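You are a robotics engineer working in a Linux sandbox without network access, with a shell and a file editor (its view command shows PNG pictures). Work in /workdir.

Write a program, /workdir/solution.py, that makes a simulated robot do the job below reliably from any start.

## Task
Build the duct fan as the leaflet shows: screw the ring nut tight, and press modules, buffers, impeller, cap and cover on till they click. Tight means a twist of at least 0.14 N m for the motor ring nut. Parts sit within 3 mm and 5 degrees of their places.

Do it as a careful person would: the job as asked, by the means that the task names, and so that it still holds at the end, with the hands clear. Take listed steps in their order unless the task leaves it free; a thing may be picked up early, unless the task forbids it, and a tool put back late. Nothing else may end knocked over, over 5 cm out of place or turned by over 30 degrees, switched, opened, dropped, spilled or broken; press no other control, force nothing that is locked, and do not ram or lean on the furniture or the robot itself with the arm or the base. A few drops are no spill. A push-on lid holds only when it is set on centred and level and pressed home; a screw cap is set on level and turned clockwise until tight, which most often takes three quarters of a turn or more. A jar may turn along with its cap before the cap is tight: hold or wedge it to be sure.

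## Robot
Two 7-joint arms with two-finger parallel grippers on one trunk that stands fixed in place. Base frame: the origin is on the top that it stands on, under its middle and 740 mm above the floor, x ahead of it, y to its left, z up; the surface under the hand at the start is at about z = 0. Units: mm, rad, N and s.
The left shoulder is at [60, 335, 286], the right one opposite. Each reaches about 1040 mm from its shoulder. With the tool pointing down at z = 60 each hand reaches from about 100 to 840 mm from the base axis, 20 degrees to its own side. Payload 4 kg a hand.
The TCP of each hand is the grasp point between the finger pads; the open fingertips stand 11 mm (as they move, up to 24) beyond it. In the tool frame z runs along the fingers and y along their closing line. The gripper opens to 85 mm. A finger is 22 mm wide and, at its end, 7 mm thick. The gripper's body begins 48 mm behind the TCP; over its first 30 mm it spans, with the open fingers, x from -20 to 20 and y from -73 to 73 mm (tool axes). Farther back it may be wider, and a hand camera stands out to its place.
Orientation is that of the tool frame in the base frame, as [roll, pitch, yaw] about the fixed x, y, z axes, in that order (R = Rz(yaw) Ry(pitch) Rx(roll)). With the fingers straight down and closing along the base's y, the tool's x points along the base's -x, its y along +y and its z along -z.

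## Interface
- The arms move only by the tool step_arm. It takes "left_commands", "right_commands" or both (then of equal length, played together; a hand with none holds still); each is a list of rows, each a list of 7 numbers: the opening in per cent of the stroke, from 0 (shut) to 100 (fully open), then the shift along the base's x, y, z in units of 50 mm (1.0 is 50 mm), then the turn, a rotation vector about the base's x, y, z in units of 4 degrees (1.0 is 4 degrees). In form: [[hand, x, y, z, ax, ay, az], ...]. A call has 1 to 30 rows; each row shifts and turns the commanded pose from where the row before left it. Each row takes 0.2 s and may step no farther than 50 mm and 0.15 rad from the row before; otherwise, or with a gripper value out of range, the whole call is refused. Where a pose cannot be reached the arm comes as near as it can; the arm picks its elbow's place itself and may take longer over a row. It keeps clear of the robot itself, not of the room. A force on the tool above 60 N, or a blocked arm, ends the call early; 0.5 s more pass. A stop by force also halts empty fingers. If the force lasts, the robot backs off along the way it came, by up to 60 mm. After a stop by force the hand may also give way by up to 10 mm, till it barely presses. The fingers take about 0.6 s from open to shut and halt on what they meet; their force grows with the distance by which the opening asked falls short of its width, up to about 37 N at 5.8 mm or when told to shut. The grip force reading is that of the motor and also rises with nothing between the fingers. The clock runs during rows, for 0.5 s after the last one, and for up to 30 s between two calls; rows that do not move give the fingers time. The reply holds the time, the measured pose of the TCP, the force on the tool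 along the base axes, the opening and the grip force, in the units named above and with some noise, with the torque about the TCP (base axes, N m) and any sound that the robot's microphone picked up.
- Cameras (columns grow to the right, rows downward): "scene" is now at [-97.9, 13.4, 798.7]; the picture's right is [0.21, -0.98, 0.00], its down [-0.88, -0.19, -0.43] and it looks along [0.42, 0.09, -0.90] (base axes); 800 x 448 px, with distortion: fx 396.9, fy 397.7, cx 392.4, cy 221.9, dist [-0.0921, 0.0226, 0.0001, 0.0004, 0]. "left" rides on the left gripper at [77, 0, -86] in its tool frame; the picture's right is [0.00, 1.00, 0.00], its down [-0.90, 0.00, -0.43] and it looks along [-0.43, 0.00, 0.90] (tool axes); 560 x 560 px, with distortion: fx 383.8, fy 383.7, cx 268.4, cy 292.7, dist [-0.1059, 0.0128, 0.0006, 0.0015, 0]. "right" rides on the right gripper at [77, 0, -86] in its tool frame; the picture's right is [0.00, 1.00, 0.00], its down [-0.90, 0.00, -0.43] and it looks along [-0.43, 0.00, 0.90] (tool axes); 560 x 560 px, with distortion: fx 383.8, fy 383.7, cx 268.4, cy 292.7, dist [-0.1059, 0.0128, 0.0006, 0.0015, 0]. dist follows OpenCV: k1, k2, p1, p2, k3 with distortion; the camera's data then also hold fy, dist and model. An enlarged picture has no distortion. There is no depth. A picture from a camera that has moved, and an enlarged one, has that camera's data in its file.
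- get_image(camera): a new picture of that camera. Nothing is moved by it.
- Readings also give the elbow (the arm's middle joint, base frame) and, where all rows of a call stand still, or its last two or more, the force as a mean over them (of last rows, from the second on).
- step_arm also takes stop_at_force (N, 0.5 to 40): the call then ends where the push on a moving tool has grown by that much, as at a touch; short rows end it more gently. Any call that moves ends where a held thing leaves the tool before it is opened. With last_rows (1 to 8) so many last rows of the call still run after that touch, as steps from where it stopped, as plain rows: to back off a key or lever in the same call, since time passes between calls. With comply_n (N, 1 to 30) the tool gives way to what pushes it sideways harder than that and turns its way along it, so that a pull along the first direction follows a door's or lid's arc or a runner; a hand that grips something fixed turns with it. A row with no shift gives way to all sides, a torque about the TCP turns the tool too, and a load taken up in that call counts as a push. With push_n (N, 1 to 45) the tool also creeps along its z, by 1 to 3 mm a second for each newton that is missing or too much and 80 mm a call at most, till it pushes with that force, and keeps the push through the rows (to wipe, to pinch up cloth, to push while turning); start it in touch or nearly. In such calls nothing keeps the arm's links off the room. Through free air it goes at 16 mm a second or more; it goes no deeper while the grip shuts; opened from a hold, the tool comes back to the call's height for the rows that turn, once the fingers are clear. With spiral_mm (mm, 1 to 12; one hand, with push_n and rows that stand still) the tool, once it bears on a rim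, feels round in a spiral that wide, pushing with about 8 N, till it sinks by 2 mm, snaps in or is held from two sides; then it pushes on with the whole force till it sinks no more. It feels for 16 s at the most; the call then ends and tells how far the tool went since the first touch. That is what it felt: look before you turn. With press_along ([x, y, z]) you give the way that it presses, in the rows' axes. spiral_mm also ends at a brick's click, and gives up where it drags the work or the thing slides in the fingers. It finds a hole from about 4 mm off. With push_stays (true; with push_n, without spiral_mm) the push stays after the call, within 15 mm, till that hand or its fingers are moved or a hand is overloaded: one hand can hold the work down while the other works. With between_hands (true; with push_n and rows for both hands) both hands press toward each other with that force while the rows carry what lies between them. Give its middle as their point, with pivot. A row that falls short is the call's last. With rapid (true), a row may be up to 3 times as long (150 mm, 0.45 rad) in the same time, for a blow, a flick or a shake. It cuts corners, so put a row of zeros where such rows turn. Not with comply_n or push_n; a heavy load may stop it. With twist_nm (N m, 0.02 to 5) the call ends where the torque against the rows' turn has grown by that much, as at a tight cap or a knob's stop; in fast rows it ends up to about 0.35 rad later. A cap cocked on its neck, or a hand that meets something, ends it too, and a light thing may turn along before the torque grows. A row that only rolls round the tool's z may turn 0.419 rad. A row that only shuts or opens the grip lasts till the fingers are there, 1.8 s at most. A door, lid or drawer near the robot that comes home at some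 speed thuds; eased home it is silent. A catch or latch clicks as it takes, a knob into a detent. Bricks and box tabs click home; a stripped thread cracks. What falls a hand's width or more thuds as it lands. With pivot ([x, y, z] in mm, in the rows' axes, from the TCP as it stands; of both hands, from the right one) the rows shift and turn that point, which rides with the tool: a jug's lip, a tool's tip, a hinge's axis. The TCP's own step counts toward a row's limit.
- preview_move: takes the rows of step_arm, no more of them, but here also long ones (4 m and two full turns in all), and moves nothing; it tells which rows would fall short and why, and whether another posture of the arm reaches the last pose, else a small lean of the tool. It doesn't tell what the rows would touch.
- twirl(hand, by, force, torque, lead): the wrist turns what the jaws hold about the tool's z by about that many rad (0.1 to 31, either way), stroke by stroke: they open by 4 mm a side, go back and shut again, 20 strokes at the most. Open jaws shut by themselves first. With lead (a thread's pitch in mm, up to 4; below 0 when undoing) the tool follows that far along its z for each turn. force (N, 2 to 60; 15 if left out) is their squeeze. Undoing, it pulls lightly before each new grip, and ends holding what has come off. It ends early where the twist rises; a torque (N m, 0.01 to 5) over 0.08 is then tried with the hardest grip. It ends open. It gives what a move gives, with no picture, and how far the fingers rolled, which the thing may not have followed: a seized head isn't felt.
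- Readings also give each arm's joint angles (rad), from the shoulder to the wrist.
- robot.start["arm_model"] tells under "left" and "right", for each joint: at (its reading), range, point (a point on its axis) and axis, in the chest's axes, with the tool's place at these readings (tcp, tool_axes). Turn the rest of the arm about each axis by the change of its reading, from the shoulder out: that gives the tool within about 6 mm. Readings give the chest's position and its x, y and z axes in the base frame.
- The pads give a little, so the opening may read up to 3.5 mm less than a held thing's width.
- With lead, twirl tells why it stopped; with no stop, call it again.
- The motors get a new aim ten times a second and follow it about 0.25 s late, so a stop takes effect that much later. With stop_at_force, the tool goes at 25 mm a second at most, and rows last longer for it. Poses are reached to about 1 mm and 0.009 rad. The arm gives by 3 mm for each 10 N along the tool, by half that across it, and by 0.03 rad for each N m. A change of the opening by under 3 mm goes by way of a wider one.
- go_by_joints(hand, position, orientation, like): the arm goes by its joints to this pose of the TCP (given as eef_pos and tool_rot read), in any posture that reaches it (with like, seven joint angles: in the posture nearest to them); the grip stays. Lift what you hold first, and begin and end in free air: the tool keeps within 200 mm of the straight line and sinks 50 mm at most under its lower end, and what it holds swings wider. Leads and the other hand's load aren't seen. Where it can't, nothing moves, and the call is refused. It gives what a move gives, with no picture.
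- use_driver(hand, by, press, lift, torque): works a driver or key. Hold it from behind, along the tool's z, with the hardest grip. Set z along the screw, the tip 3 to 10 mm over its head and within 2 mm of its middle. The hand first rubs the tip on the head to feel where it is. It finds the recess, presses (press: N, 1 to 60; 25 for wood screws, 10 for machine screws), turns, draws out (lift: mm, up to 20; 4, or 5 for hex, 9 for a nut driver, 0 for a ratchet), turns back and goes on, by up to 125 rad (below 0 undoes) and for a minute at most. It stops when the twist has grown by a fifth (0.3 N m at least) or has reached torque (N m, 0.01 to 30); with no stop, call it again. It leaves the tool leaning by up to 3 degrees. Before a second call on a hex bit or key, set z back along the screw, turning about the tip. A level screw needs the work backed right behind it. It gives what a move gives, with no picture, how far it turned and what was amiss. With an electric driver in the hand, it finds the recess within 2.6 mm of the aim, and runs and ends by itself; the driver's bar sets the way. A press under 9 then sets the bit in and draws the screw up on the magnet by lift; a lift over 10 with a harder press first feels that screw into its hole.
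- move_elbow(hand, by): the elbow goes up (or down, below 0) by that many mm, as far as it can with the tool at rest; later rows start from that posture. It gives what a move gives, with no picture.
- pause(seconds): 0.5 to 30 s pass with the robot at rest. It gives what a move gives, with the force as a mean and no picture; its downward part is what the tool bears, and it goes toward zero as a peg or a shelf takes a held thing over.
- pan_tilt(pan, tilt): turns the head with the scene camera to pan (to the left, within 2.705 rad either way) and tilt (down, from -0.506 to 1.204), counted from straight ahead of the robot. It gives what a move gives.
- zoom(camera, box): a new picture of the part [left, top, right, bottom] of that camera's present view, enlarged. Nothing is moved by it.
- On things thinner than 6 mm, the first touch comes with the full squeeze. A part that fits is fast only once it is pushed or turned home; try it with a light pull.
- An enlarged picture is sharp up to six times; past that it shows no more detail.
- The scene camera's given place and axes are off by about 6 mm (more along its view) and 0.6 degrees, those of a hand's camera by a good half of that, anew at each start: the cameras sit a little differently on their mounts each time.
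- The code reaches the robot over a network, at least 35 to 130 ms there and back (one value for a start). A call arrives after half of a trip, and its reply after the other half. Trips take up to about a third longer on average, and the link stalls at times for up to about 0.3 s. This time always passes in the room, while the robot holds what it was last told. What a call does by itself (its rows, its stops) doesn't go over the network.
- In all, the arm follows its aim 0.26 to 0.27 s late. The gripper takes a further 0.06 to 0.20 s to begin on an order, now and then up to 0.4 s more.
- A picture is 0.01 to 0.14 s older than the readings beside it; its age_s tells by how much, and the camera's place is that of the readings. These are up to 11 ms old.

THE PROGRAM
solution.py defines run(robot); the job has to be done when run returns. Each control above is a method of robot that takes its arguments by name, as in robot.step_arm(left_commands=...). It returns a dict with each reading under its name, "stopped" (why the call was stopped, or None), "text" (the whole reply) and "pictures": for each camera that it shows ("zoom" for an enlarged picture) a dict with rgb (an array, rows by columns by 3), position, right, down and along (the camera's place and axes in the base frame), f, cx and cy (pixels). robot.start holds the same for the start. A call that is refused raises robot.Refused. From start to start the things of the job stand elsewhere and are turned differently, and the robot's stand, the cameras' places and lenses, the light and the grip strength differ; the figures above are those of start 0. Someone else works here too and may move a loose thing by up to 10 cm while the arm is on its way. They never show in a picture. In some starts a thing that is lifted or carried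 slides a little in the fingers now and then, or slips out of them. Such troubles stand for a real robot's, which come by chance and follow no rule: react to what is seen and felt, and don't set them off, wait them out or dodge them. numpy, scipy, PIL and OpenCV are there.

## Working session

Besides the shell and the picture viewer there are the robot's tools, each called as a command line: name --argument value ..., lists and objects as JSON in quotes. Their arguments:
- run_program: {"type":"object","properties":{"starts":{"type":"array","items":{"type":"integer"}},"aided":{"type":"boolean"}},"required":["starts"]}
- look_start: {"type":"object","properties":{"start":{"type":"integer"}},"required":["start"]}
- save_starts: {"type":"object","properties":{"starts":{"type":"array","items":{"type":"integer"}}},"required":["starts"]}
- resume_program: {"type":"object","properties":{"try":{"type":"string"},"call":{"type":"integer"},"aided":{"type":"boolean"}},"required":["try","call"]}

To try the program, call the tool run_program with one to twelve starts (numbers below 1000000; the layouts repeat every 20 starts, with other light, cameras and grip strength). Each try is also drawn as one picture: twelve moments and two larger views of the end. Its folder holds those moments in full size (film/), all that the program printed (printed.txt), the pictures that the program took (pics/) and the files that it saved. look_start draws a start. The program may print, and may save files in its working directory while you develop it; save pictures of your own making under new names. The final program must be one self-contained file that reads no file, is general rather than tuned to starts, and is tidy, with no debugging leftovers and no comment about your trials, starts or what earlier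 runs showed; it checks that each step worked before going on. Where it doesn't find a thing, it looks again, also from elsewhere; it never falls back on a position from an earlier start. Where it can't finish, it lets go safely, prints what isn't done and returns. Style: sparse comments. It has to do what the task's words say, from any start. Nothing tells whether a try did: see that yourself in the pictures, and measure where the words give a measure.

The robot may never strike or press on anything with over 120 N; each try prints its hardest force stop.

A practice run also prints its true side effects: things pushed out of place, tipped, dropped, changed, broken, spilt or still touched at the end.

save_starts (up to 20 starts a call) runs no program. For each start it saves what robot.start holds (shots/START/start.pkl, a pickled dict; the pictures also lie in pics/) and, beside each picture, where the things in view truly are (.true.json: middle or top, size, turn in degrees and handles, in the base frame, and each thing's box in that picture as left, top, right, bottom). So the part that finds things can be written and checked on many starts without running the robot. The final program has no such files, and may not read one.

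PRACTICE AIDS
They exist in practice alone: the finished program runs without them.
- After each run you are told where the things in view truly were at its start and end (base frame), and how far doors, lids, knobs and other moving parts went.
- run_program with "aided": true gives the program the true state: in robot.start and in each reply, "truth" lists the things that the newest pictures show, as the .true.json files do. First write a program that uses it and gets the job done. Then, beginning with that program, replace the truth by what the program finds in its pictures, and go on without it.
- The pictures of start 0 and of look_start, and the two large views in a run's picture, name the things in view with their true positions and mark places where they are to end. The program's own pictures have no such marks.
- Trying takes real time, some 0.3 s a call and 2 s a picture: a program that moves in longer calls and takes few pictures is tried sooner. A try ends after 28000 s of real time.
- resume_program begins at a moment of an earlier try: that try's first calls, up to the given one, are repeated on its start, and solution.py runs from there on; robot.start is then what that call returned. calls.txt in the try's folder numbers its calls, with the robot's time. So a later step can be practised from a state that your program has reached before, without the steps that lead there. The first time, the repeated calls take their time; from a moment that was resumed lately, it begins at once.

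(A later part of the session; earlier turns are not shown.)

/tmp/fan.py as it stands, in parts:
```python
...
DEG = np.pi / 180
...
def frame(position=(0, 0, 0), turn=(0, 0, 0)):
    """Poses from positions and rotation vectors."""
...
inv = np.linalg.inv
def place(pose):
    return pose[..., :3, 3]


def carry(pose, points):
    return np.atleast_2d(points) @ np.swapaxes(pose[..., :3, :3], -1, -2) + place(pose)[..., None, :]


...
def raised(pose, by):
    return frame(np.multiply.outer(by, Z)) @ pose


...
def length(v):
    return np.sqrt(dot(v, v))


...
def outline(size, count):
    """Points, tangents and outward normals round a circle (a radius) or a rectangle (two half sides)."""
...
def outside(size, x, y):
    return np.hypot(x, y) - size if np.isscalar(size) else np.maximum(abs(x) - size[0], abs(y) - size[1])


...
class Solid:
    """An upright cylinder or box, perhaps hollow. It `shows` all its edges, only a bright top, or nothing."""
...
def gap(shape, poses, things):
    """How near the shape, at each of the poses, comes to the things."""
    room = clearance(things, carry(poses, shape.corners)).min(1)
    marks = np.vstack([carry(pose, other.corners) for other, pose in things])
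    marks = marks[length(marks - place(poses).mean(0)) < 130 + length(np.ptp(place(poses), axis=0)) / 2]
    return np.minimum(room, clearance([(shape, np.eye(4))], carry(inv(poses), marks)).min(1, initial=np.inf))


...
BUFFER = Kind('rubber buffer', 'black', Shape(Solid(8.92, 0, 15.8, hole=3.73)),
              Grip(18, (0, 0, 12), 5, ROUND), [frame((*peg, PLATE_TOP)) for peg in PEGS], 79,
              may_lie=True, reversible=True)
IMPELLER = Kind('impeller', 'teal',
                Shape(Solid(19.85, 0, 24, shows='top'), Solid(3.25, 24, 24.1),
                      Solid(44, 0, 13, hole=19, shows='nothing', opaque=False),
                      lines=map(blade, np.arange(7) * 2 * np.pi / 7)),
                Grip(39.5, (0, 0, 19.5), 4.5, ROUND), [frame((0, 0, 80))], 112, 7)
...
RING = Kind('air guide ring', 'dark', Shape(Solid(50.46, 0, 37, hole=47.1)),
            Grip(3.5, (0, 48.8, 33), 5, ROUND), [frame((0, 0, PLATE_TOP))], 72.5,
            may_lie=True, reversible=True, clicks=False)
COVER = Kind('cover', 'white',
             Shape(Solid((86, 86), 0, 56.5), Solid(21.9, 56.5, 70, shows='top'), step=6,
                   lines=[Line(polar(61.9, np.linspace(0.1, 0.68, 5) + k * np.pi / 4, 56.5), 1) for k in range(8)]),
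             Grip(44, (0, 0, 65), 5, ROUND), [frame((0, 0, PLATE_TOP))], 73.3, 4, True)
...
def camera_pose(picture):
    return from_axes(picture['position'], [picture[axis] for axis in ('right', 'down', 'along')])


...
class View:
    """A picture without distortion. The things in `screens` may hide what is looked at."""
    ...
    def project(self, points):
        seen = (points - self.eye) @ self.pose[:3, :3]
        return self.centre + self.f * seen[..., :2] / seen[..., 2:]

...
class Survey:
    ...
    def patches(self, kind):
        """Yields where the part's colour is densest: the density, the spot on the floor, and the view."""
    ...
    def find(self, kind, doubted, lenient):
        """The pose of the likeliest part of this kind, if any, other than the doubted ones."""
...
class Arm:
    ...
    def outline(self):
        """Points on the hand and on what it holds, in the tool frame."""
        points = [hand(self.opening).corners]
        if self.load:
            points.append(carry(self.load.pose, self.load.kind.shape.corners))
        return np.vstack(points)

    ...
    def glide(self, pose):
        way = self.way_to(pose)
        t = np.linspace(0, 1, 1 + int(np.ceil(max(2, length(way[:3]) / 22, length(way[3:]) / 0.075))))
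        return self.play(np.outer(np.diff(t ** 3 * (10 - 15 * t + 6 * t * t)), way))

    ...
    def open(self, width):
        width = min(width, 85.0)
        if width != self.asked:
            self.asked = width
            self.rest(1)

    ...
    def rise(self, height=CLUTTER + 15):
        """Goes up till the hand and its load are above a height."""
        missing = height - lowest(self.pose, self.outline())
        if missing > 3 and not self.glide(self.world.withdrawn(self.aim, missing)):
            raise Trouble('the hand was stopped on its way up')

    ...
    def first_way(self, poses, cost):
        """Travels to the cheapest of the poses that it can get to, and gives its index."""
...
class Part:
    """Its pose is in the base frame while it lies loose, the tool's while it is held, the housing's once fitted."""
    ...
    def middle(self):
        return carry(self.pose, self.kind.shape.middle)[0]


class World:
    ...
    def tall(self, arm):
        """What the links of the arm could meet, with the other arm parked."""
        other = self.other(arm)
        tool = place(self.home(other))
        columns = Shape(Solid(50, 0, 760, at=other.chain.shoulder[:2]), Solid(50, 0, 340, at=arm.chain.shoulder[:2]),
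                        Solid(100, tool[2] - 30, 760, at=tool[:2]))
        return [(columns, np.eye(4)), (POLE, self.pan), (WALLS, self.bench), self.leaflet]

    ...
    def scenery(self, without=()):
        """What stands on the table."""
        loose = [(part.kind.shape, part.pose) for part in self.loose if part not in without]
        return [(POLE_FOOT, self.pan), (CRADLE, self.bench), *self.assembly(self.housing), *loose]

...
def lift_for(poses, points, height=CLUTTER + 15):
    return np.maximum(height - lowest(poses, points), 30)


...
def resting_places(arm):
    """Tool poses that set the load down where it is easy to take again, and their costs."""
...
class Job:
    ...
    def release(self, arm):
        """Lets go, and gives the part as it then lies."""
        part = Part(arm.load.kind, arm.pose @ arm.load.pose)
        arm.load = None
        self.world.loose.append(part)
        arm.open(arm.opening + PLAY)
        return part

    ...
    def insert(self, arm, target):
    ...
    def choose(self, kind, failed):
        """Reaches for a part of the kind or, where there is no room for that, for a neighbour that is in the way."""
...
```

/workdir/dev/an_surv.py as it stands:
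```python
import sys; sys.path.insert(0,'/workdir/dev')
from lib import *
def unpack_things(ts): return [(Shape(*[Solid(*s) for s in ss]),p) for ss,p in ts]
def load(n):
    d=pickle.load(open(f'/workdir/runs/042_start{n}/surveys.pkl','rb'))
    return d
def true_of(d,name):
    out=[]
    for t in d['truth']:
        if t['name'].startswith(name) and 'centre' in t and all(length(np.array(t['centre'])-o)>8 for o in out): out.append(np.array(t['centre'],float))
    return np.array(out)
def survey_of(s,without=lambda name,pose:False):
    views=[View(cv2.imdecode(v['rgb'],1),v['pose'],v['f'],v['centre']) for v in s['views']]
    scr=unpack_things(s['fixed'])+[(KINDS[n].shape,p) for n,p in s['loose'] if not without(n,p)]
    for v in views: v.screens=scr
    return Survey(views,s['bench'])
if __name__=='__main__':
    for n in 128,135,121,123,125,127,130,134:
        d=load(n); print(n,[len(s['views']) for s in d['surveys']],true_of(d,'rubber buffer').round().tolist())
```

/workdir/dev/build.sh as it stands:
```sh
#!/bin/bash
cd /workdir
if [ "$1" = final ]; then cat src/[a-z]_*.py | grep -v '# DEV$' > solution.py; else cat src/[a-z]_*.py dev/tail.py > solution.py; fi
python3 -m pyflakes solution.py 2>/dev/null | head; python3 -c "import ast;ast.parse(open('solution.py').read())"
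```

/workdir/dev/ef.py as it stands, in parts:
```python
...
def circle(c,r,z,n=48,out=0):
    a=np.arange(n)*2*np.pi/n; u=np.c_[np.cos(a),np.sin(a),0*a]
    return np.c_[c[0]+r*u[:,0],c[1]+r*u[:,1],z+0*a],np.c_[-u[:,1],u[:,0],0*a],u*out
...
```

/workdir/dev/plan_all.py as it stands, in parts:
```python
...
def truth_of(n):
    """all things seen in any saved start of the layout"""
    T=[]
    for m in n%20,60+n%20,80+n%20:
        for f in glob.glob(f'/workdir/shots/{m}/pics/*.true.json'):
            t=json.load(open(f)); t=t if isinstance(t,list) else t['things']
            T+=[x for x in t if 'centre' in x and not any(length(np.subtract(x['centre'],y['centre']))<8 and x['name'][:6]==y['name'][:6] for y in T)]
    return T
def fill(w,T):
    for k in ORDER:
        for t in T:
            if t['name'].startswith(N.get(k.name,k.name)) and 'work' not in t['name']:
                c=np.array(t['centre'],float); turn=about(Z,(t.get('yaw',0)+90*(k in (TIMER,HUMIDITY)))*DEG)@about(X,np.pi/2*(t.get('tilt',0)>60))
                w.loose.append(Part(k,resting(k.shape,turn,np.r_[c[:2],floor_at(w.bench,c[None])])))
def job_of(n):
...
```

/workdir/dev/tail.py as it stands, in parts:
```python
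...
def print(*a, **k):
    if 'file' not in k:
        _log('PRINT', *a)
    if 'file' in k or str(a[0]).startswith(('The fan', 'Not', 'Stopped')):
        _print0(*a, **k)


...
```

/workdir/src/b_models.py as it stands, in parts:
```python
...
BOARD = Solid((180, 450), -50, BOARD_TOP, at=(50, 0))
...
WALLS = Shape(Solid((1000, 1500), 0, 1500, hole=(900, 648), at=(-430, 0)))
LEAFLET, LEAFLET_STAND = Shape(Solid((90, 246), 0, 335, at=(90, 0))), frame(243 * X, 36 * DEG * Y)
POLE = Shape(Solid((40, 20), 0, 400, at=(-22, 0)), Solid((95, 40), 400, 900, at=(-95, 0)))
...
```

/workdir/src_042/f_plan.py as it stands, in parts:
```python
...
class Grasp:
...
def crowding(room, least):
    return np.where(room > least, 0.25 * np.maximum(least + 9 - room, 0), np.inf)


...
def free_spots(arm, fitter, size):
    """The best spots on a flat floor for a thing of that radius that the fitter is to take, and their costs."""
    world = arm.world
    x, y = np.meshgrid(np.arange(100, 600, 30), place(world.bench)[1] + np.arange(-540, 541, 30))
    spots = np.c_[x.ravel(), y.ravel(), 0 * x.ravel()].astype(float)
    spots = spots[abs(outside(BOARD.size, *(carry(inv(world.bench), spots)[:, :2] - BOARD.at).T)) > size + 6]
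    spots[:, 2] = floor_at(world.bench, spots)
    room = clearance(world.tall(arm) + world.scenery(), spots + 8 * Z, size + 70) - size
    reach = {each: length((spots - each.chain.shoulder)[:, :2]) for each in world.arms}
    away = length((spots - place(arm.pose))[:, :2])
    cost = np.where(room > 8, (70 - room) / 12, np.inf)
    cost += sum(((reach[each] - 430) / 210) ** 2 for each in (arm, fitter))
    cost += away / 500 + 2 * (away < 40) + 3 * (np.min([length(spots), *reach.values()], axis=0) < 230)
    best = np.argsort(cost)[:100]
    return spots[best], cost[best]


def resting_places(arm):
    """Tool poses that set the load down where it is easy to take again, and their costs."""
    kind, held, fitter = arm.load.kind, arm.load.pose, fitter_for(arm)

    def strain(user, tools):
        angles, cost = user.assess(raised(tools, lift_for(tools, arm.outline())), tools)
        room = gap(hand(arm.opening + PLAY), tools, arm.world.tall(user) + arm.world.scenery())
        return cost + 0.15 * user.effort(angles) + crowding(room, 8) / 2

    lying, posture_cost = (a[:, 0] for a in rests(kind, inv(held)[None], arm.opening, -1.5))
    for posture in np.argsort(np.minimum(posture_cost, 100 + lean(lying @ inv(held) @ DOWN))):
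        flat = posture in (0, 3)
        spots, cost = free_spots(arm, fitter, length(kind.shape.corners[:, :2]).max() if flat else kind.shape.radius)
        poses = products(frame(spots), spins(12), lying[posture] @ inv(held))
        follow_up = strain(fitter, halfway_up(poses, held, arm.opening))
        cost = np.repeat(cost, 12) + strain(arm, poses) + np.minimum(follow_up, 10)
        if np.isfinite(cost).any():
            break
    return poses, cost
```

View /workdir/pics/m1.png

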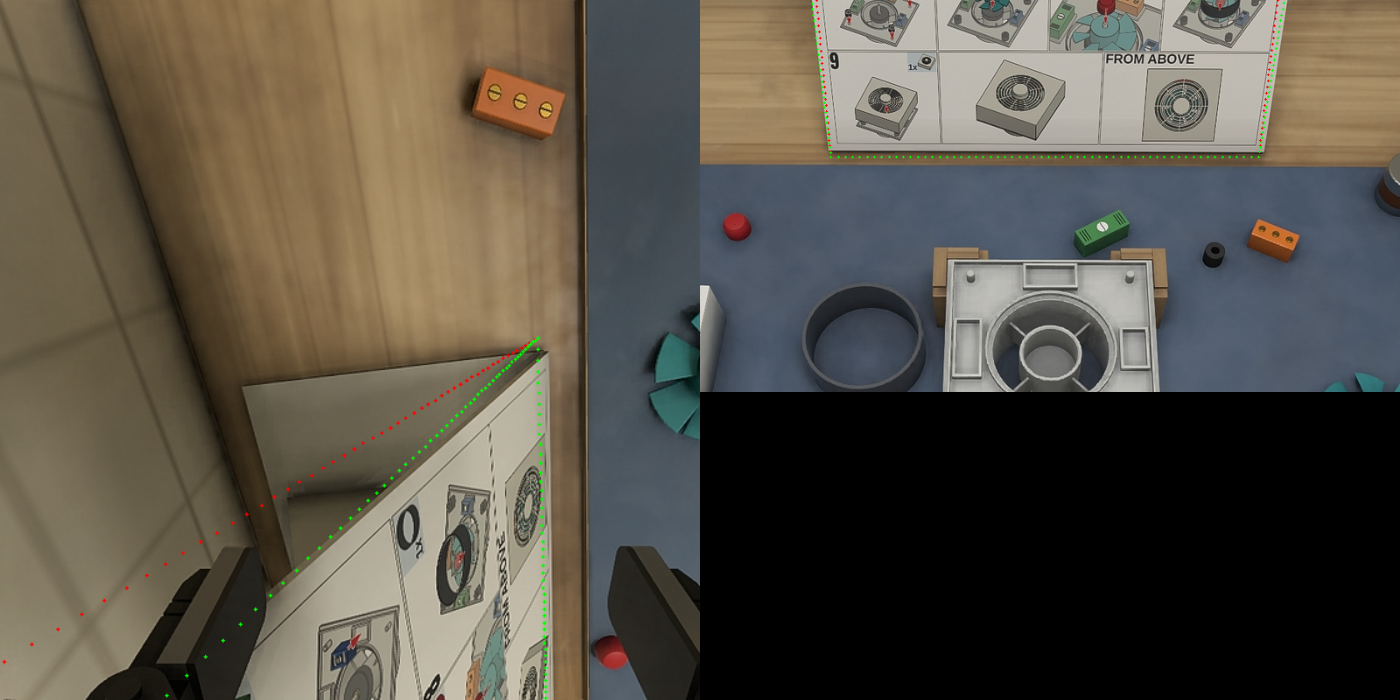

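```bash
cd /workdir; cat > dev/an_leaf3.py <<'EOF'
import sys; sys.path.insert(0,'/workdir/dev')
from lib import *
ims=[]
for n in 6,19,5:
    s=pickle.load(open(f'shots/{n}/start.pkl','rb')); p=s['pictures']['scene']; t=[t for t in s['truth'] if 'leaflet' in t['name']][0] if 'truth' in s else None
    if t is None:
        T=json.load(open(glob.glob(f'shots/{n}/**/*scene*.true.json',recursive=True)[0])); T=T if isinstance(T,list) else T['things']; t=[t for t in T if 'leaflet' in t['name']][0]
    K=np.array([[p['f'],0,p['cx']],[0,p.get('fy',p['f']),p['cy']],[0,0,1]]); K2=np.array([[p['f']*3,0,p['cx']*3],[0,p['f']*3,p['cy']*3],[0,0,1]])
    m=cv2.initUndistortRectifyMap(K,np.array(p['dist'],float),None,K2,(2400,1344),cv2.CV_32FC1); im=cv2.remap(p['rgb'],*m,cv2.INTER_CUBIC)
    v=View(im,camera_pose(p),p['f']*3,(p['cx']*3,p['cy']*3)); P=frame(np.array(t['centre'])*[1,1,0],Z*(t['yaw']+90)*DEG)
    for top,col in (96.5,(255,0,0)),(-96.5+135,(0,255,0)),(-96.5+110,(0,0,255)):
        q=carry(P,np.array([(-96.5,-210,0),(-96.5,210,0),(top,210,265),(top,-210,265)]))
        for a in v.project(np.vstack([np.linspace(a,b,40) for a,b in zip(q,np.roll(q,-1,0))])): cv2.circle(im,(int(a[0]),int(a[1])),1,col,-1)
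    c=v.project(np.array(t['centre'],float)).astype(int); im=np.pad(im,((400,400),(400,400),(0,0))); ims.append(im[c[1]+130:c[1]+630,c[0]+70:c[0]+730])
Image.fromarray(np.hstack(ims[:2])).save('pics/m1.png')
EOF
OMP_NUM_THREADS=1 python3 dev/an_leaf3.py
```

```text
(no output)
```

View /workdir/pics/m1.png

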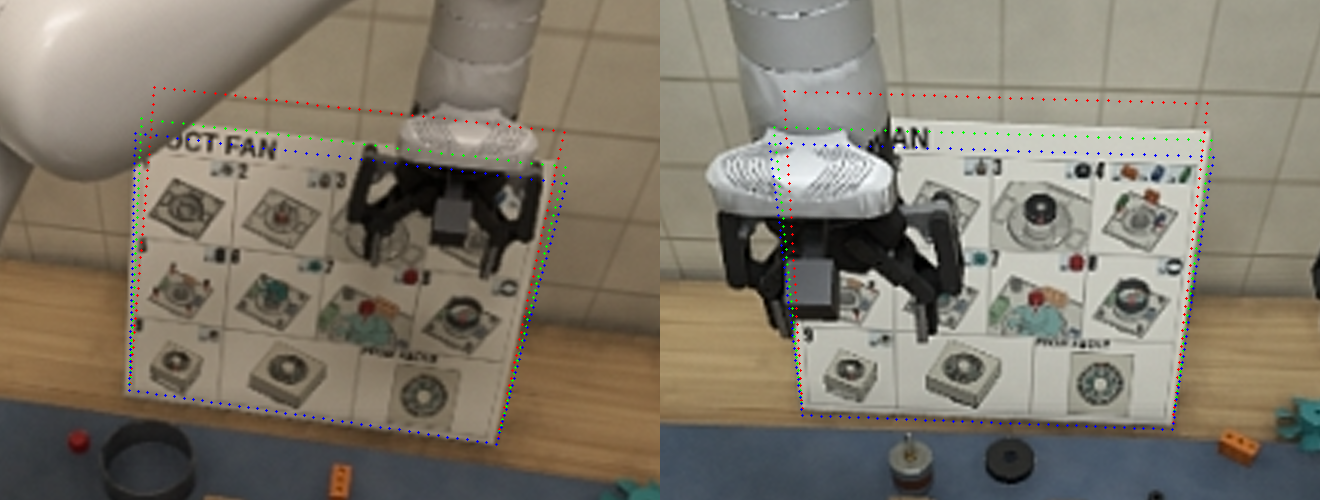

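```bash
cd /workdir; python3 - <<'EOF'
import sys; sys.path.insert(0,'dev'); from sub import sub
sub('src/b_models.py',"Solid((90, 246), 0, 335, at=(90, 0))), frame(243 * X, 36 * DEG * Y)","Solid((90, 250), 0, 305, at=(90, 0))), frame(243 * X, 27 * DEG * Y)")
sub('src/f_plan.py',
"""    spots = spots[abs(outside(BOARD.size, *(carry(inv(world.bench), spots)[:, :2] - BOARD.at).T)) > size + 6]
""","""    off_board = outside(BOARD.size, *(carry(inv(world.bench), spots)[:, :2] - BOARD.at).T)
    spots = spots[(off_board > size + 6) | (off_board < -min(size, 50) - 6)]
""",
"""    cost = np.where(room > 8, (70 - room) / 12, np.inf)
""","""    cost = np.where(room > 8 - 0.3 * size, (70 - room) / 12 + 6 * (room < 8), np.inf)
""",
"""        cost = np.repeat(cost, 12) + strain(arm, poses) + np.minimum(follow_up, 10)
""","""        cost = np.repeat(cost, 12) + strain(arm, poses) + np.minimum(follow_up, 10)
        cost += crowding(gap(kind.shape, poses @ held, arm.world.tall(arm) + arm.world.scenery()), 6)
""")
EOF
cat dev/plan_all.py dev/fake.py
```

```text
import sys; sys.path.insert(0,'/workdir/dev')
from tplan import *
import re
def truth_of(n):
    """all things seen in any saved start of the layout"""
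    T=[]
    for m in n%20,60+n%20,80+n%20:
        for f in glob.glob(f'/workdir/shots/{m}/pics/*.true.json'):
            t=json.load(open(f)); t=t if isinstance(t,list) else t['things']
            T+=[x for x in t if 'centre' in x and not any(length(np.subtract(x['centre'],y['centre']))<8 and x['name'][:6]==y['name'][:6] for y in T)]
    return T
def fill(w,T):
    for k in ORDER:
        for t in T:
            if t['name'].startswith(N.get(k.name,k.name)) and 'work' not in t['name']:
                c=np.array(t['centre'],float); turn=about(Z,(t.get('yaw',0)+90*(k in (TIMER,HUMIDITY)))*DEG)@about(X,np.pi/2*(t.get('tilt',0)>60))
                w.loose.append(Part(k,resting(k.shape,turn,np.r_[c[:2],floor_at(w.bench,c[None])])))
def job_of(n):
    w,T=world_of(n); j=Job.__new__(Job); j.world=w; j.link=w.link; r=w.link.robot
    r.st.update(text='',stopped=None); r.pause=r.preview_move=lambda **k: r.st
    for a in w.arms:
        def play(steps,a=a,**k):
            way=np.sum(steps,0); aim=frame(place(a.aim)+way[:3],way[3:])@frame(turn=rotation_of(a.aim))
            q=a.chain.follow(a.read('joint angles')[None],aim[None])[0][0]
            r.st.update({a.side+'_eef_pos':place(aim),a.side+'_tool_rot':Rotation.from_matrix(aim[:3,:3]).as_euler('xyz'),a.side+'_joint angles':q,a.side+'_opening':a.load.width if a.load else a.asked}); w.link.state.update(r.st); a.pose=a.aim=aim; return True
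        a.play=play
    w.remeasure=lambda arm: None; w.confirm=lambda p: True
    w.locate=lambda kind: [p for p in w.loose if p.kind is kind][-1]
    for a in w.arms: a.park()
    return j,w
def run_plan(n,rng=None):
    j,w=job_of(n); fill(w,truth_of(n)); out=[]
    for kind in ORDER:
        while any(p.kind is kind for p in w.loose):
            failed=[]; note=''
            if rng is not None:
                p=w.locate(kind)
                for _ in range(30):
                    pose=frame(np.r_[rng.uniform(-75,75,2),0])@p.pose; m=carry(pose,kind.shape.middle)[0]; pose=resting(kind.shape,pose,np.r_[m[:2],floor_at(w.bench,m[None])])
                    if 70<m[0]<620 and abs(m[1]-place(w.bench)[1])<560 and gap(kind.shape,pose[None],w.scenery([p])+w.tall(w.arms[0])[1:]+[a.body()[0] for a in w.arms])[0]>20: p.pose=pose; break
            m0=w.locate(kind).middle
            for step in range(8):
                try:
                    part,g=j.choose(kind,failed); a=g.arm; note+='s'*int(length(rotation_of(inv(part.pose)@g.pose@g.held)) % np.pi>0.1 and length(rotation_of(inv(part.pose)@g.pose@g.held))<1)
                    a.glide(g.pose); w.loose.remove(part); a.load=Part(part.kind,g.held,g.width); a.open(0); a.rise()
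                    if part.kind is kind and aligned(kind,g.held,g.width):
                        try:
                            tg,poses,cost=seatings(a,kind,g.held); i=a.first_way(raised(poses,max(kind.entry+15,128)-place(tg)[0,2]),cost)
                            a.glide(poses[i]); a.load=None; a.open(g.width+8); a.rise(); w.fitted.append(Part(kind,tg[i])); break
                        except Blocked: note+='b'
                    note+='r' if part.kind is kind else 'n'
                    poses,cost=resting_places(a); goal=poses[a.first_way(raised(poses,lift_for(poses,a.outline())),cost)]; a.glide(goal)
                    p=j.release(a); p.pose=w.settled(p.kind,p.pose); a.rise()
                except Trouble as e:
                    note+=f'[{str(e)[:18]}]'
                    if any(a.load for a in w.arms):
                        for a in w.arms: a.load=None
                        note+='!!HELD'; break
                    if 'no way' in str(e) and note.count('no way')>1: w.loose.remove(w.locate(kind)); break
            else: note+='!!FAIL'; w.loose.remove(w.locate(kind))
            if note or failed: out.append(f'{kind.name[:3]}{m0[:2].round()}:{note}{"f"*len(failed)}')
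    print(n,len(w.fitted),*out,flush=True)
if __name__=='__main__':
    seed=int(sys.argv[1])
    for n in map(int,sys.argv[2:]): run_plan(n,np.random.default_rng(seed*100+n) if seed else None)
"""kinematic stand-in for dry runs"""
import pickle, json, glob, numpy as np
from scipy.spatial.transform import Rotation
class Fake:
    class Refused(Exception): pass
    def __init__(s,n):
        s.start=pickle.load(open(f'/workdir/shots/{n}/start.pkl','rb')); t=json.load(open(glob.glob(f'/workdir/shots/{n}/pics/*scene.true.json')[0]))
        s.start['truth']=t if isinstance(t,list) else t['things']; s.st=dict(s.start); s.n=0
    def pan_tilt(s,pan,tilt): s.st['head pan, tilt']=[pan,tilt]; return s.st
    def get_image(s,camera): return s.st
    def zoom(s,camera,box): return dict(s.st,pictures={'zoom':s.start['pictures'][camera]})
    def go_by_joints(s,hand,position,orientation,like):
        s.st['time_s']+=round(1+1.5*abs(np.subtract(like,s.st[hand+'_joint angles'])).max(),1); s.n+=1
        s.st.update({hand+'_eef_pos':position,hand+'_tool_rot':orientation,hand+'_joint angles':np.round(like,2)}); return s.st
```

```bash
cd /workdir; cat > dev/plan_cover.py <<'EOF'
import sys; sys.path.insert(0,'/workdir/dev')
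from plan_all import *
for n in map(int,sys.argv[1:]):
    j,w=job_of(n); fill(w,truth_of(n)); out=[]
    for kind in COVER,RING,IMPELLER:
        if not any(p.kind is kind for p in w.loose): out.append('-'); continue
        t=time.time()
        try:
            part,g=j.choose(kind,[]); a=g.arm; m=part.middle
            a.glide(g.pose); w.loose.remove(part); a.load=Part(part.kind,g.held,g.width); a.open(0); a.rise()
            poses,cost=resting_places(a); i=a.first_way(raised(poses,lift_for(poses,a.outline())),cost); a.glide(poses[i])
            p=j.release(a); a.rise(); out.append(f'{p.kind.name[:3]} {m[:2].round()}->{p.middle[:2].round()} c{cost[i]:.0f} n{np.isfinite(cost).sum()} {time.time()-t:.0f}s')
        except Trouble as e:
            out.append(f'!!{kind.name} {e}')
            for a in w.arms: a.load=None
    print(n,*out,flush=True)
EOF
export OMP_NUM_THREADS=1; python3 -c "
import sys; sys.path.insert(0,'dev'); import lib"
(timeout 560 python3 dev/plan_cover.py 0 1 2 3 4 5 6 7 8 9 >/tmp/p1 2>&1 &  timeout 560 python3 dev/plan_cover.py 10 11 12 13 14 15 16 17 18 19 >/tmp/p2 2>&1; wait); cat /tmp/p1 /tmp/p2
```

```text
0 cov [241. 451.]->[400. 515.] c1 n448 1s air [498. 235.]->[220. 635.] c2 n557 1s imp [ 310. -177.]->[ 580. -385.] c1 n781 2s
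1 cov [412. 367.]->[400. 415.] c0 n478 2s air [491.  -9.]->[ 520. -485.] c2 n653 2s imp [ 483. -209.]->[ 370. -515.] c2 n757 2s
2 cov [413. 373.]->[400. 415.] c1 n319 2s air [475. 195.]->[490. 205.] c4 n449 1s imp [ 397. -197.]->[ 460. -185.] c1 n829 2s
3 cov [219. 502.]->[340. 615.] c1 n313 2s air [428. 383.]->[460. 435.] c1 n609 2s imp [445.  65.]->[430. -45.] c0 n675 2s
4 cov [308. 473.]->[400. 465.] c3 n219 2s air [374. 260.]->[460. 285.] c2 n461 2s imp [406. -92.]->[ 460. -135.] c1 n769 2s
5 cov [254. 349.]->[220. 305.] c19 n30 2s air [300. 132.]->[ 550. -535.] c2 n460 2s imp [ 236. -293.]->[460. 485.] c2 n709 2s
6 cov [248. 355.]->[280. 295.] c8 n83 2s air [475. 195.]->[490. 415.] c1 n523 2s imp [ 514. -319.]->[ 580. -485.] c1 n640 2s
7 cov [255. 440.]->[310. 515.] c3 n223 2s air [477. 344.]->[460. 335.] c1 n664 2s imp [ 178. -144.]->[370. -85.] c3 n678 1s
8 cov [236. 443.]->[340. 515.] c1 n275 2s air [490. 315.]->[ 340. -115.] c2 n667 2s imp [ 489. -183.]->[ 580. -385.] c1 n578 2s
9 cov [278. 316.]->[280. 265.] c9 n81 2s air [490. 268.]->[490. 385.] c0 n667 2s imp [ 251. -301.]->[400. 535.] c2 n688 2s
10 cov [285. 412.]->[400. 415.] c3 n268 2s air [427. 198.]->[550. 565.] c3 n513 2s imp [ 569. -271.]->[ 460. -215.] c1 n912 2s
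11 cov [261. 399.]->[310. 415.] c7 n204 2s air [472. 206.]->[520. 535.] c1 n522 2s imp [ 222. -139.]->[ 280. -215.] c2 n631 1s
12 cov [315. 442.]->[400. 415.] c1 n406 2s air [485.  88.]->[550. 565.] c3 n514 2s imp [ 204. -184.]->[ 250. -155.] c3 n651 2s
13 cov [324. 409.]->[400. 415.] c1 n358 2s air [475. 195.]->[550. 565.] c2 n621 2s imp [ 443. -404.]->[ 460. -485.] c0 n913 1s
14 cov [337. 325.]->[400. 365.] c2 n204 2s air [454. 147.]->[460. 185.] c2 n355 2s imp [ 475. -205.]->[ 520. -535.] c1 n696 2s
15 cov [157. 154.]->[220. 145.] c2 n125 2s air [440. 145.]->[430. 265.] c1 n478 2s imp [ 424. -340.]->[ 280. -635.] c1 n725 2s
16 cov [326. 434.]->[370. 415.] c6 n154 2s air [505. 278.]->[580. 535.] c1 n478 2s imp [ 465. -198.]->[ 370. -515.] c2 n765 2s
17 cov [263. 348.]->[280. 265.] c7 n46 2s air [461. 341.]->[460. 415.] c0 n607 2s imp [485.  41.]->[400. 565.] c2 n578 1s
18 cov [316. 313.]->[430. 365.] c5 n188 2s air [293. 130.]->[ 400. -535.] c2 n579 2s imp [ 403. -318.]->[ 580. -535.] c1 n737 2s
19 cov [274. 416.]->[400. 415.] c1 n330 1s air [267. 196.]->[ 550. -485.] c3 n696 2s imp [ 580. -333.]->[ 460. -335.] c2 n801 2s
```

```bash
cd /workdir; export OMP_NUM_THREADS=1
(timeout 570 python3 dev/plan_all.py 0 0 1 2 3 4 5 6 7 8 9 >/tmp/p1 2>&1 &  timeout 570 python3 dev/plan_all.py 0 10 11 12 13 14 15 16 17 18 19 >/tmp/p2 2>&1; wait); cat /tmp/p1 /tmp/p2
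```

```text
0 13
1 13 tim[ 174. -234.]:r rub[ 177. -300.]:rr rub[98. 11.]:r
2 13
3 13 tim[117.  -4.]:r rub[ 91. -62.]:r
4 13 ter[452. 105.]:r
5 13 rin[  46. -124.]:r tim[419. -74.]:r rub[ 132. -283.]:r cov[254. 349.]:r
6 13 rub[ 237. -437.]:rr cov[248. 355.]:r
7 13 ter[ 198. -360.]:rr rub[ 255. -335.]:r
8 13 ter[ 226. -285.]:r hum[ 276. -255.]:r rub[ 184. -158.]:rr rub[ 80. -97.]:rf cov[236. 443.]:r
9 13 tim[388. -98.]:r
10 13 rin[ 208. -411.]:r rub[ 291. -350.]:r
11 13 rub[ 253. -422.]:r cov[261. 399.]:r
12 13 hum[ 239. -411.]:r rub[ 252. -342.]:r
13 13 hum[204.  -8.]:s tim[ 262. -342.]:r
14 13 rub[  73. -238.]:r
15 12 mot[ 68. -79.]:rf tim[ 266. -378.]:r
16 13 rub[ 250. -411.]:r
17 13 cov[263. 348.]:r
18 13 rub[ 131. -333.]:rr rub[ 227. -450.]:r
19 13 hum[ 410. -448.]:rr tim[ 294. -290.]:r
```

```bash
cd /workdir; cat > dev/an_surv7.py <<'EOF'
import sys; sys.path.insert(0,'/workdir/dev')
from an_surv import *
hit=miss=fp=fpl=tot=0
for n in map(int,sys.argv[1:]):
    d=load(n); T=true_of(d,'rubber buffer'); full=max((s['loose'] for s in d['surveys']),key=len)
    other=[(a,p) for a,p in full if a!='rubber buffer']
    bufs=[('rubber buffer',frame(t-[0,0,8])) for t in T]
    for si,s in enumerate(d['surveys']):
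        sv=survey_of(dict(s,loose=other+bufs)); p=sv.find(BUFFER,[],True); tot+=1
        if p is not None:
            fpl+=1; fp+=sv.dbg>0.64; print('false',n,si,round(sv.dbg,2),place(p),length((T-place(p))[:,:2]).min().round())
        for i,t in enumerate(T):
            sv=survey_of(dict(s,loose=other+bufs[:i]+bufs[i+1:]))
            m=length((sv.grid-t)[...,:2])<14
            if not m.any() or (sv.source[m]>=0).mean()<0.9: continue
            p=sv.find(BUFFER,[],False)
            if p is not None and length((place(p)-t)[:2])<16: hit+=1
            else:
                miss+=1; print('miss',n,si,t,round(sv.dbg,2),[k for k,q in enumerate(sv.patches(BUFFER)) if length((q[1]-t)[:2])<14],flush=True)
print('hit',hit,'miss',miss,'false strict',fp,'lenient',fpl,'of',tot)
EOF
export OMP_NUM_THREADS=1
(timeout 570 python3 dev/an_surv7.py 128 135 121 123 >/tmp/p1 2>&1 &  timeout 570 python3 dev/an_surv7.py 125 127 130 134 >/tmp/p2 2>&1; wait); cat /tmp/p1 /tmp/p2
```

```text
false 128 3 0.49 [-68.78 484.13   8.92] 600.0
false 128 19 0.56 [ 209.95 -135.95   10.5 ] 4.0
false 135 1 0.51 [ 314.8  -354.13   11.6 ] 5.0
false 135 8 0.56 [ 331.45 -520.37   23.63] 73.0
false 135 14 0.86 [ 316.56 -526.14   17.91] 88.0
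false 123 5 0.61 [-65.91 712.49   9.09] 790.0
false 123 7 0.54 [419.12 301.54  19.52] 329.0
false 123 10 0.61 [340.33 540.87  18.4 ] 545.0
hit 97 miss 0 false strict 1 lenient 8 of 81
false 127 7 0.69 [ 393.   -262.66   17.91] 70.0
false 130 10 0.48 [ 229.59 -415.86   12.82] 65.0
false 130 12 0.5 [ 231.15 -432.61   11.92] 81.0
false 134 7 0.55 [203.73 333.59  21.75] 557.0
false 134 11 0.56 [208.75 336.22  19.41] 558.0
hit 93 miss 0 false strict 1 lenient 5 of 68
```

```bash
cd /workdir; dev/build.sh; grep -n '^DROP' solution.py; awk 'length>120' src/*.py | grep -v 'DEV$'
```

```text
1822:DROP = 0.0
```

run_program --starts '[128,135,148,155,142,144,147,139]' --aided true

```text
start 128: the program ran to its end; ended at 1206 s after 637 calls; force stops 0; side effects: none; picture: runs/043_start128/film.png
truly, at the start (base frame, mm): fan motor middle [473.0, 219.0, 49.0], turned -64.0 degrees; air guide ring middle [490.0, 315.0, 28.0], turned -179.0 degrees; motor ring nut middle [284.0, 261.0, 16.0], turned 107.0 degrees; timer module middle [173.0, 157.0, 16.0], turned 99.0 degrees; humidity module middle [276.0, -255.0, 21.0], turned -52.0 degrees; terminal block middle [226.0, -285.0, 21.0], turned -112.0 degrees; rubber buffer middle [208.0, -139.0, 17.0], turned -88.0 degrees; rubber buffer middle [80.0, -97.0, 8.0], turned -179.0 degrees; rubber buffer middle [184.0, -158.0, 8.0], turned -90.0 degrees; rubber buffer middle [494.0, -296.0, 17.0], turned -105.0 degrees; fan impeller middle [489.0, -183.0, 21.0], turned -92.0 degrees; shaft cap middle [141.0, 86.0, 8.0], turned 41.0 degrees; fan grille cover middle [236.0, 443.0, 45.0], turned 30.0 degrees; fan housing middle [325.0, 125.0, 44.0], turned -90.0 degrees; duct fan work board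 middle [375.0, 125.0, 34.0], turned -90.0 degrees; duct fan leaflet middle [676.0, 123.0, 133.0], turned -91.0 degrees
truly, at the end (base frame, mm): fan motor middle [325.0, 126.0, 72.0], turned -111.0 degrees; air guide ring middle [325.0, 126.0, 87.0], turned -178.0 degrees; motor ring nut middle [325.0, 126.0, 72.0], turned -8.0 degrees; timer module middle [325.0, 193.0, 80.0], turned 90.0 degrees; humidity module middle [325.0, 59.0, 80.0], turned -90.0 degrees; terminal block middle [392.0, 126.0, 80.0], turned -90.0 degrees; rubber buffer middle [391.0, 192.0, 76.0], turned 174.0 degrees; rubber buffer middle [259.0, 192.0, 76.0], turned -157.0 degrees; rubber buffer middle [259.0, 60.0, 76.0], turned 98.0 degrees; fan impeller middle [325.0, 126.0, 92.0], turned -8.0 degrees; fan grille cover middle [325.0, 126.0, 104.0], turned 0.0 degrees
The fan is built.
calls 637 pics 121 cpu 116 MB 388

start 135: the program ran to its end; ended at 1000 s after 511 calls; force stops 0; side effects: none; picture: runs/043_start135/film.png
truly, at the start (base frame, mm): fan motor middle [68.0, -79.0, 40.0], turned 172.0 degrees; air guide ring middle [440.0, 145.0, 28.0], turned -174.0 degrees; motor ring nut middle [249.0, -255.0, 16.0], turned 10.0 degrees; timer module middle [266.0, -378.0, 21.0], turned 167.0 degrees; humidity module middle [322.0, -512.0, 21.0], turned -21.0 degrees; terminal block middle [539.0, -493.0, 12.0], turned -24.0 degrees; rubber buffer middle [404.0, -532.0, 17.0], turned 36.0 degrees; rubber buffer middle [212.0, -361.0, 17.0], turned -21.0 degrees; rubber buffer middle [312.0, -350.0, 17.0], turned 129.0 degrees; fan impeller middle [424.0, -340.0, 21.0], turned -131.0 degrees; shaft cap middle [488.0, -121.0, 17.0], turned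 124.0 degrees; fan grille cover middle [157.0, 154.0, 45.0], turned 67.0 degrees; duct fan leaflet middle [627.0, -161.0, 133.0], turned -91.0 degrees; fan housing middle [275.0, -125.0, 44.0], turned -90.0 degrees; duct fan work board middle [325.0, -125.0, 34.0], turned -90.0 degrees
truly, at the end (base frame, mm): air guide ring middle [275.0, -126.0, 87.0], turned -173.0 degrees; motor ring nut middle [275.0, -126.0, 72.0], turned -98.0 degrees; timer module middle [275.0, -59.0, 80.0], turned -90.0 degrees; humidity module middle [275.0, -193.0, 80.0], turned 90.0 degrees; terminal block middle [342.0, -126.0, 80.0], turned 90.0 degrees; rubber buffer middle [209.0, -192.0, 76.0], turned 64.0 degrees; fan impeller middle [274.0, -126.0, 92.0], turned -40.0 degrees; shaft cap middle [274.0, -126.0, 112.0], turned 124.0 degrees; fan grille cover middle [275.0, -126.0, 104.0], turned 0.0 degrees
The fan is built.
calls 511 pics 102 cpu 95 MB 385

start 148: the program ran to its end; ended at 1137 s after 591 calls; force stops 0; side effects: none; picture: runs/043_start148/film.png
truly, at the start (base frame, mm): fan motor middle [473.0, 219.0, 49.0], turned -64.0 degrees; air guide ring middle [490.0, 315.0, 28.0], turned -179.0 degrees; motor ring nut middle [284.0, 261.0, 16.0], turned 107.0 degrees; timer module middle [173.0, 157.0, 16.0], turned 99.0 degrees; humidity module middle [276.0, -255.0, 21.0], turned -52.0 degrees; terminal block middle [226.0, -285.0, 21.0], turned -112.0 degrees; rubber buffer middle [208.0, -139.0, 17.0], turned -88.0 degrees; rubber buffer middle [80.0, -97.0, 8.0], turned -179.0 degrees; rubber buffer middle [184.0, -158.0, 8.0], turned -90.0 degrees; rubber buffer middle [494.0, -296.0, 17.0], turned -105.0 degrees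; fan impeller middle [489.0, -183.0, 21.0], turned -92.0 degrees; shaft cap middle [141.0, 86.0, 8.0], turned 41.0 degrees; fan grille cover middle [236.0, 443.0, 45.0], turned 30.0 degrees; fan housing middle [325.0, 125.0, 44.0], turned -90.0 degrees; duct fan work board middle [375.0, 125.0, 34.0], turned -90.0 degrees; duct fan leaflet middle [676.0, 123.0, 133.0], turned -91.0 degrees
truly, at the end (base frame, mm): fan motor middle [325.0, 126.0, 72.0], turned -109.0 degrees; air guide ring middle [325.0, 125.0, 87.0], turned -179.0 degrees; motor ring nut middle [325.0, 126.0, 72.0], turned -48.0 degrees; timer module middle [325.0, 193.0, 80.0], turned 89.0 degrees; humidity module middle [325.0, 59.0, 80.0], turned -90.0 degrees; terminal block middle [392.0, 126.0, 80.0], turned -90.0 degrees; rubber buffer middle [391.0, 60.0, 76.0], turned -104.0 degrees; rubber buffer middle [259.0, 60.0, 76.0], turned -126.0 degrees; fan impeller middle [325.0, 126.0, 92.0], turned -21.0 degrees; fan grille cover middle [325.0, 126.0, 104.0], turned 0.0 degrees
The fan is built.
calls 591 pics 112 cpu 115 MB 372

start 155: the program ran to its end; ended at 1078 s after 582 calls; force stops 0; side effects: none; picture: runs/043_start155/film.png
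truly, at the start (base frame, mm): fan motor middle [68.0, -79.0, 40.0], turned 172.0 degrees; air guide ring middle [440.0, 145.0, 28.0], turned -174.0 degrees; motor ring nut middle [249.0, -255.0, 16.0], turned 10.0 degrees; timer module middle [266.0, -378.0, 21.0], turned 167.0 degrees; humidity module middle [322.0, -512.0, 21.0], turned -21.0 degrees; terminal block middle [539.0, -493.0, 12.0], turned -24.0 degrees; rubber buffer middle [404.0, -532.0, 17.0], turned 36.0 degrees; rubber buffer middle [212.0, -361.0, 17.0], turned -21.0 degrees; rubber buffer middle [312.0, -350.0, 17.0], turned 129.0 degrees; fan impeller middle [424.0, -340.0, 21.0], turned -131.0 degrees; shaft cap middle [488.0, -121.0, 17.0], turned 124.0 degrees; fan grille cover middle [157.0, 154.0, 45.0], turned 67.0 degrees; duct fan leaflet middle [627.0, -161.0, 133.0], turned -91.0 degrees; fan housing middle [275.0, -125.0, 44.0], turned -90.0 degrees; duct fan work board middle [325.0, -125.0, 34.0], turned -90.0 degrees
truly, at the end (base frame, mm): air guide ring middle [274.0, -125.0, 87.0], turned 129.0 degrees; motor ring nut middle [274.0, -125.0, 72.0], turned -59.0 degrees; timer module middle [274.0, -58.0, 80.0], turned -90.0 degrees; humidity module middle [274.0, -192.0, 80.0], turned 90.0 degrees; terminal block middle [341.0, -125.0, 80.0], turned 90.0 degrees; rubber buffer middle [208.0, -191.0, 76.0], turned -128.0 degrees; fan impeller middle [274.0, -125.0, 92.0], turned -130.0 degrees; shaft cap middle [274.0, -125.0, 112.0], turned 124.0 degrees; fan grille cover middle [274.0, -125.0, 104.0], turned 0.0 degrees
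The fan is built.
calls 582 pics 111 cpu 122 MB 378

start 142: the program ran to its end; ended at 892 s after 459 calls; force stops 0; side effects: none; picture: runs/043_start142/film.png
truly, at the start (base frame, mm): fan motor middle [171.0, -111.0, 44.0], turned -107.0 degrees; air guide ring middle [475.0, 195.0, 28.0], turned -90.0 degrees; motor ring nut middle [274.0, -179.0, 16.0], turned -77.0 degrees; timer module middle [381.0, -432.0, 19.0], turned -166.0 degrees; humidity module middle [213.0, -193.0, 21.0], turned -90.0 degrees; terminal block middle [443.0, -363.0, 21.0], turned 1.0 degrees; rubber buffer middle [244.0, -286.0, 17.0], turned -17.0 degrees; rubber buffer middle [525.0, -292.0, 17.0], turned -106.0 degrees; rubber buffer middle [183.0, -266.0, 8.0], turned -23.0 degrees; rubber buffer middle [320.0, -92.0, 17.0], turned 67.0 degrees; fan impeller middle [397.0, -197.0, 21.0], turned 95.0 degrees; shaft cap middle [443.0, 93.0, 17.0], turned -98.0 degrees; fan grille cover middle [413.0, 373.0, 45.0], turned -84.0 degrees; duct fan leaflet middle [670.0, 25.0, 133.0], turned -90.0 degrees; fan housing middle [325.0, 25.0, 44.0], turned -90.0 degrees; duct fan work board middle [375.0, 25.0, 34.0], turned -90.0 degrees
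truly, at the end (base frame, mm): air guide ring middle [327.0, 25.0, 87.0], turned -89.0 degrees; motor ring nut middle [326.0, 25.0, 72.0], turned 163.0 degrees; timer module middle [326.0, 92.0, 80.0], turned -90.0 degrees; humidity module middle [326.0, -42.0, 80.0], turned -90.0 degrees; rubber buffer middle [260.0, 91.0, 76.0], turned -72.0 degrees; rubber buffer middle [260.0, -41.0, 76.0], turned 23.0 degrees; fan impeller middle [326.0, 25.0, 92.0], turned 142.0 degrees; shaft cap middle [326.0, 25.0, 112.0], turned -99.0 degrees; fan grille cover middle [326.0, 25.0, 104.0], turned -90.0 degrees
The fan is built.
calls 459 pics 93 cpu 98 MB 345

start 144: the program ran to its end; ended at 988 s after 488 calls; force stops 0; side effects: none; picture: runs/043_start144/film.png
truly, at the start (base frame, mm): fan motor middle [244.0, -267.0, 49.0], turned -28.0 degrees; air guide ring middle [374.0, 260.0, 28.0], turned 1.0 degrees; motor ring nut middle [395.0, -275.0, 16.0], turned -106.0 degrees; timer module middle [118.0, -5.0, 12.0], turned 69.0 degrees; humidity module middle [123.0, -120.0, 12.0], turned -121.0 degrees; terminal block middle [452.0, 105.0, 21.0], turned -67.0 degrees; rubber buffer middle [495.0, -260.0, 17.0], turned -94.0 degrees; rubber buffer middle [340.0, -198.0, 17.0], turned 62.0 degrees; rubber buffer middle [527.0, -316.0, 17.0], turned -23.0 degrees; rubber buffer middle [491.0, -370.0, 17.0], turned 130.0 degrees; fan impeller middle [406.0, -92.0, 21.0], turned 55.0 degrees; shaft cap middle [521.0, -30.0, 17.0], turned 130.0 degrees; fan grille cover middle [308.0, 473.0, 45.0], turned -134.0 degrees; fan housing middle [325.0, 75.0, 44.0], turned -90.0 degrees; duct fan work board middle [375.0, 75.0, 34.0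], turned -90.0 degrees; duct fan leaflet middle [674.0, 68.0, 133.0], turned -91.0 degrees
truly, at the end (base frame, mm): air guide ring middle [326.0, 75.0, 87.0], turned -13.0 degrees; motor ring nut middle [326.0, 75.0, 72.0], turned 166.0 degrees; timer module middle [326.0, 142.0, 80.0], turned 90.0 degrees; humidity module middle [326.0, 8.0, 80.0], turned -90.0 degrees; terminal block middle [393.0, 75.0, 80.0], turned -90.0 degrees; rubber buffer middle [260.0, 141.0, 76.0], turned -66.0 degrees; rubber buffer middle [260.0, 9.0, 76.0], turned 65.0 degrees; rubber buffer middle [392.0, 141.0, 76.0], turned -24.0 degrees; fan impeller middle [325.0, 75.0, 92.0], turned 99.0 degrees; shaft cap middle [325.0, 75.0, 112.0], turned 175.0 degrees; fan grille cover middle [326.0, 75.0, 104.0], turned 90.0 degrees
The fan is built.
calls 488 pics 99 cpu 93 MB 374

start 147: the program ran to its end; ended at 1171 s after 595 calls; force stops 0; side effects: none; picture: runs/043_start147/film.png
truly, at the start (base frame, mm): fan motor middle [575.0, -241.0, 44.0], turned -155.0 degrees; air guide ring middle [477.0, 344.0, 28.0], turned 18.0 degrees; motor ring nut middle [181.0, 231.0, 12.0], turned 117.0 degrees; timer module middle [394.0, -238.0, 21.0], turned 156.0 degrees; humidity module middle [527.0, 68.0, 21.0], turned -140.0 degrees; terminal block middle [198.0, -360.0, 9.0], turned 16.0 degrees; rubber buffer middle [262.0, -105.0, 17.0], turned 126.0 degrees; rubber buffer middle [344.0, -313.0, 17.0], turned 167.0 degrees; rubber buffer middle [255.0, -335.0, 8.0], turned 13.0 degrees; rubber buffer middle [463.0, -44.0, 17.0], turned 45.0 degrees; fan impeller middle [178.0, -144.0, 18.0], turned 85.0 degrees; shaft cap middle [475.0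, 182.0, 17.0], turned 82.0 degrees; fan grille cover middle [255.0, 440.0, 45.0], turned -80.0 degrees; fan housing middle [325.0, 125.0, 44.0], turned -90.0 degrees; duct fan work board middle [375.0, 125.0, 34.0], turned -90.0 degrees; duct fan leaflet middle [675.0, 110.0, 133.0], turned -91.0 degrees
truly, at the end (base frame, mm): fan motor middle [326.0, 125.0, 72.0], turned -151.0 degrees; air guide ring middle [326.0, 125.0, 87.0], turned 3.0 degrees; motor ring nut middle [326.0, 125.0, 72.0], turned -37.0 degrees; timer module middle [326.0, 192.0, 80.0], turned -90.0 degrees; humidity module middle [326.0, 58.0, 80.0], turned -90.0 degrees; terminal block middle [393.0, 125.0, 80.0], turned 90.0 degrees; rubber buffer middle [392.0, 191.0, 76.0], turned 93.0 degrees; rubber buffer middle [260.0, 191.0, 76.0], turned 170.0 degrees; rubber buffer middle [260.0, 59.0, 76.0], turned -51.0 degrees; rubber buffer middle [392.0, 59.0, 76.0], turned 68.0 degrees; fan impeller middle [326.0, 125.0, 92.0], turned 97.0 degrees; shaft cap middle [326.0, 125.0, 112.0], turned 52.0 degrees; fan grille cover middle [326.0, 125.0, 104.0], turned -90.0 degrees
The fan is built.
calls 595 pics 110 cpu 154 MB 395

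start 139: the program ran to its end; ended at 1096 s after 568 calls; force stops 0; side effects: none; picture: runs/043_start139/film.png
truly, at the start (base frame, mm): fan motor middle [486.0, 109.0, 49.0], turned -119.0 degrees; air guide ring middle [267.0, 196.0, 28.0], turned -3.0 degrees; motor ring nut middle [512.0, 6.0, 16.0], turned 119.0 degrees; timer module middle [294.0, -290.0, 21.0], turned -108.0 degrees; humidity module middle [410.0, -448.0, 9.0], turned 14.0 degrees; terminal block middle [535.0, -242.0, 21.0], turned -122.0 degrees; rubber buffer middle [242.0, -289.0, 17.0], turned 28.0 degrees; rubber buffer middle [463.0, -149.0, 17.0], turned -168.0 degrees; rubber buffer middle [427.0, -149.0, 17.0], turned -3.0 degrees; rubber buffer middle [155.0, -263.0, 8.0], turned -180.0 degrees; fan impeller middle [580.0, -333.0, 17.0], turned 159.0 degrees; shaft cap middle [162.0, 47.0, 8.0], turned 64.0 degrees; fan grille cover middle [274.0, 416.0, 45.0], turned -82.0 degrees; fan housing middle [325.0, 25.0, 44.0], turned -90.0 degrees; duct fan work board middle [375.0, 25.0, 34.0], turned -90.0 degrees; duct fan leaflet middle [675.0, 34.0, 133.0], turned -91.0 degrees
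truly, at the end (base frame, mm): fan motor middle [325.0, 26.0, 72.0], turned -150.0 degrees; air guide ring middle [326.0, 26.0, 87.0], turned -3.0 degrees; motor ring nut middle [325.0, 26.0, 72.0], turned -16.0 degrees; timer module middle [325.0, 93.0, 80.0], turned -90.0 degrees; humidity module middle [325.0, -41.0, 80.0], turned -90.0 degrees; terminal block middle [392.0, 25.0, 80.0], turned -90.0 degrees; rubber buffer middle [391.0, 91.0, 76.0], turned 18.0 degrees; rubber buffer middle [259.0, 92.0, 76.0], turned 41.0 degrees; rubber buffer middle [391.0, -41.0, 76.0], turned 94.0 degrees; fan impeller middle [325.0, 26.0, 92.0], turned -107.0 degrees; shaft cap middle [325.0, 26.0, 112.0], turned 48.0 degrees; fan grille cover middle [325.0, 26.0, 104.0], turned -180.0 degrees
The fan is built.
calls 568 pics 106 cpu 125 MB 335
```

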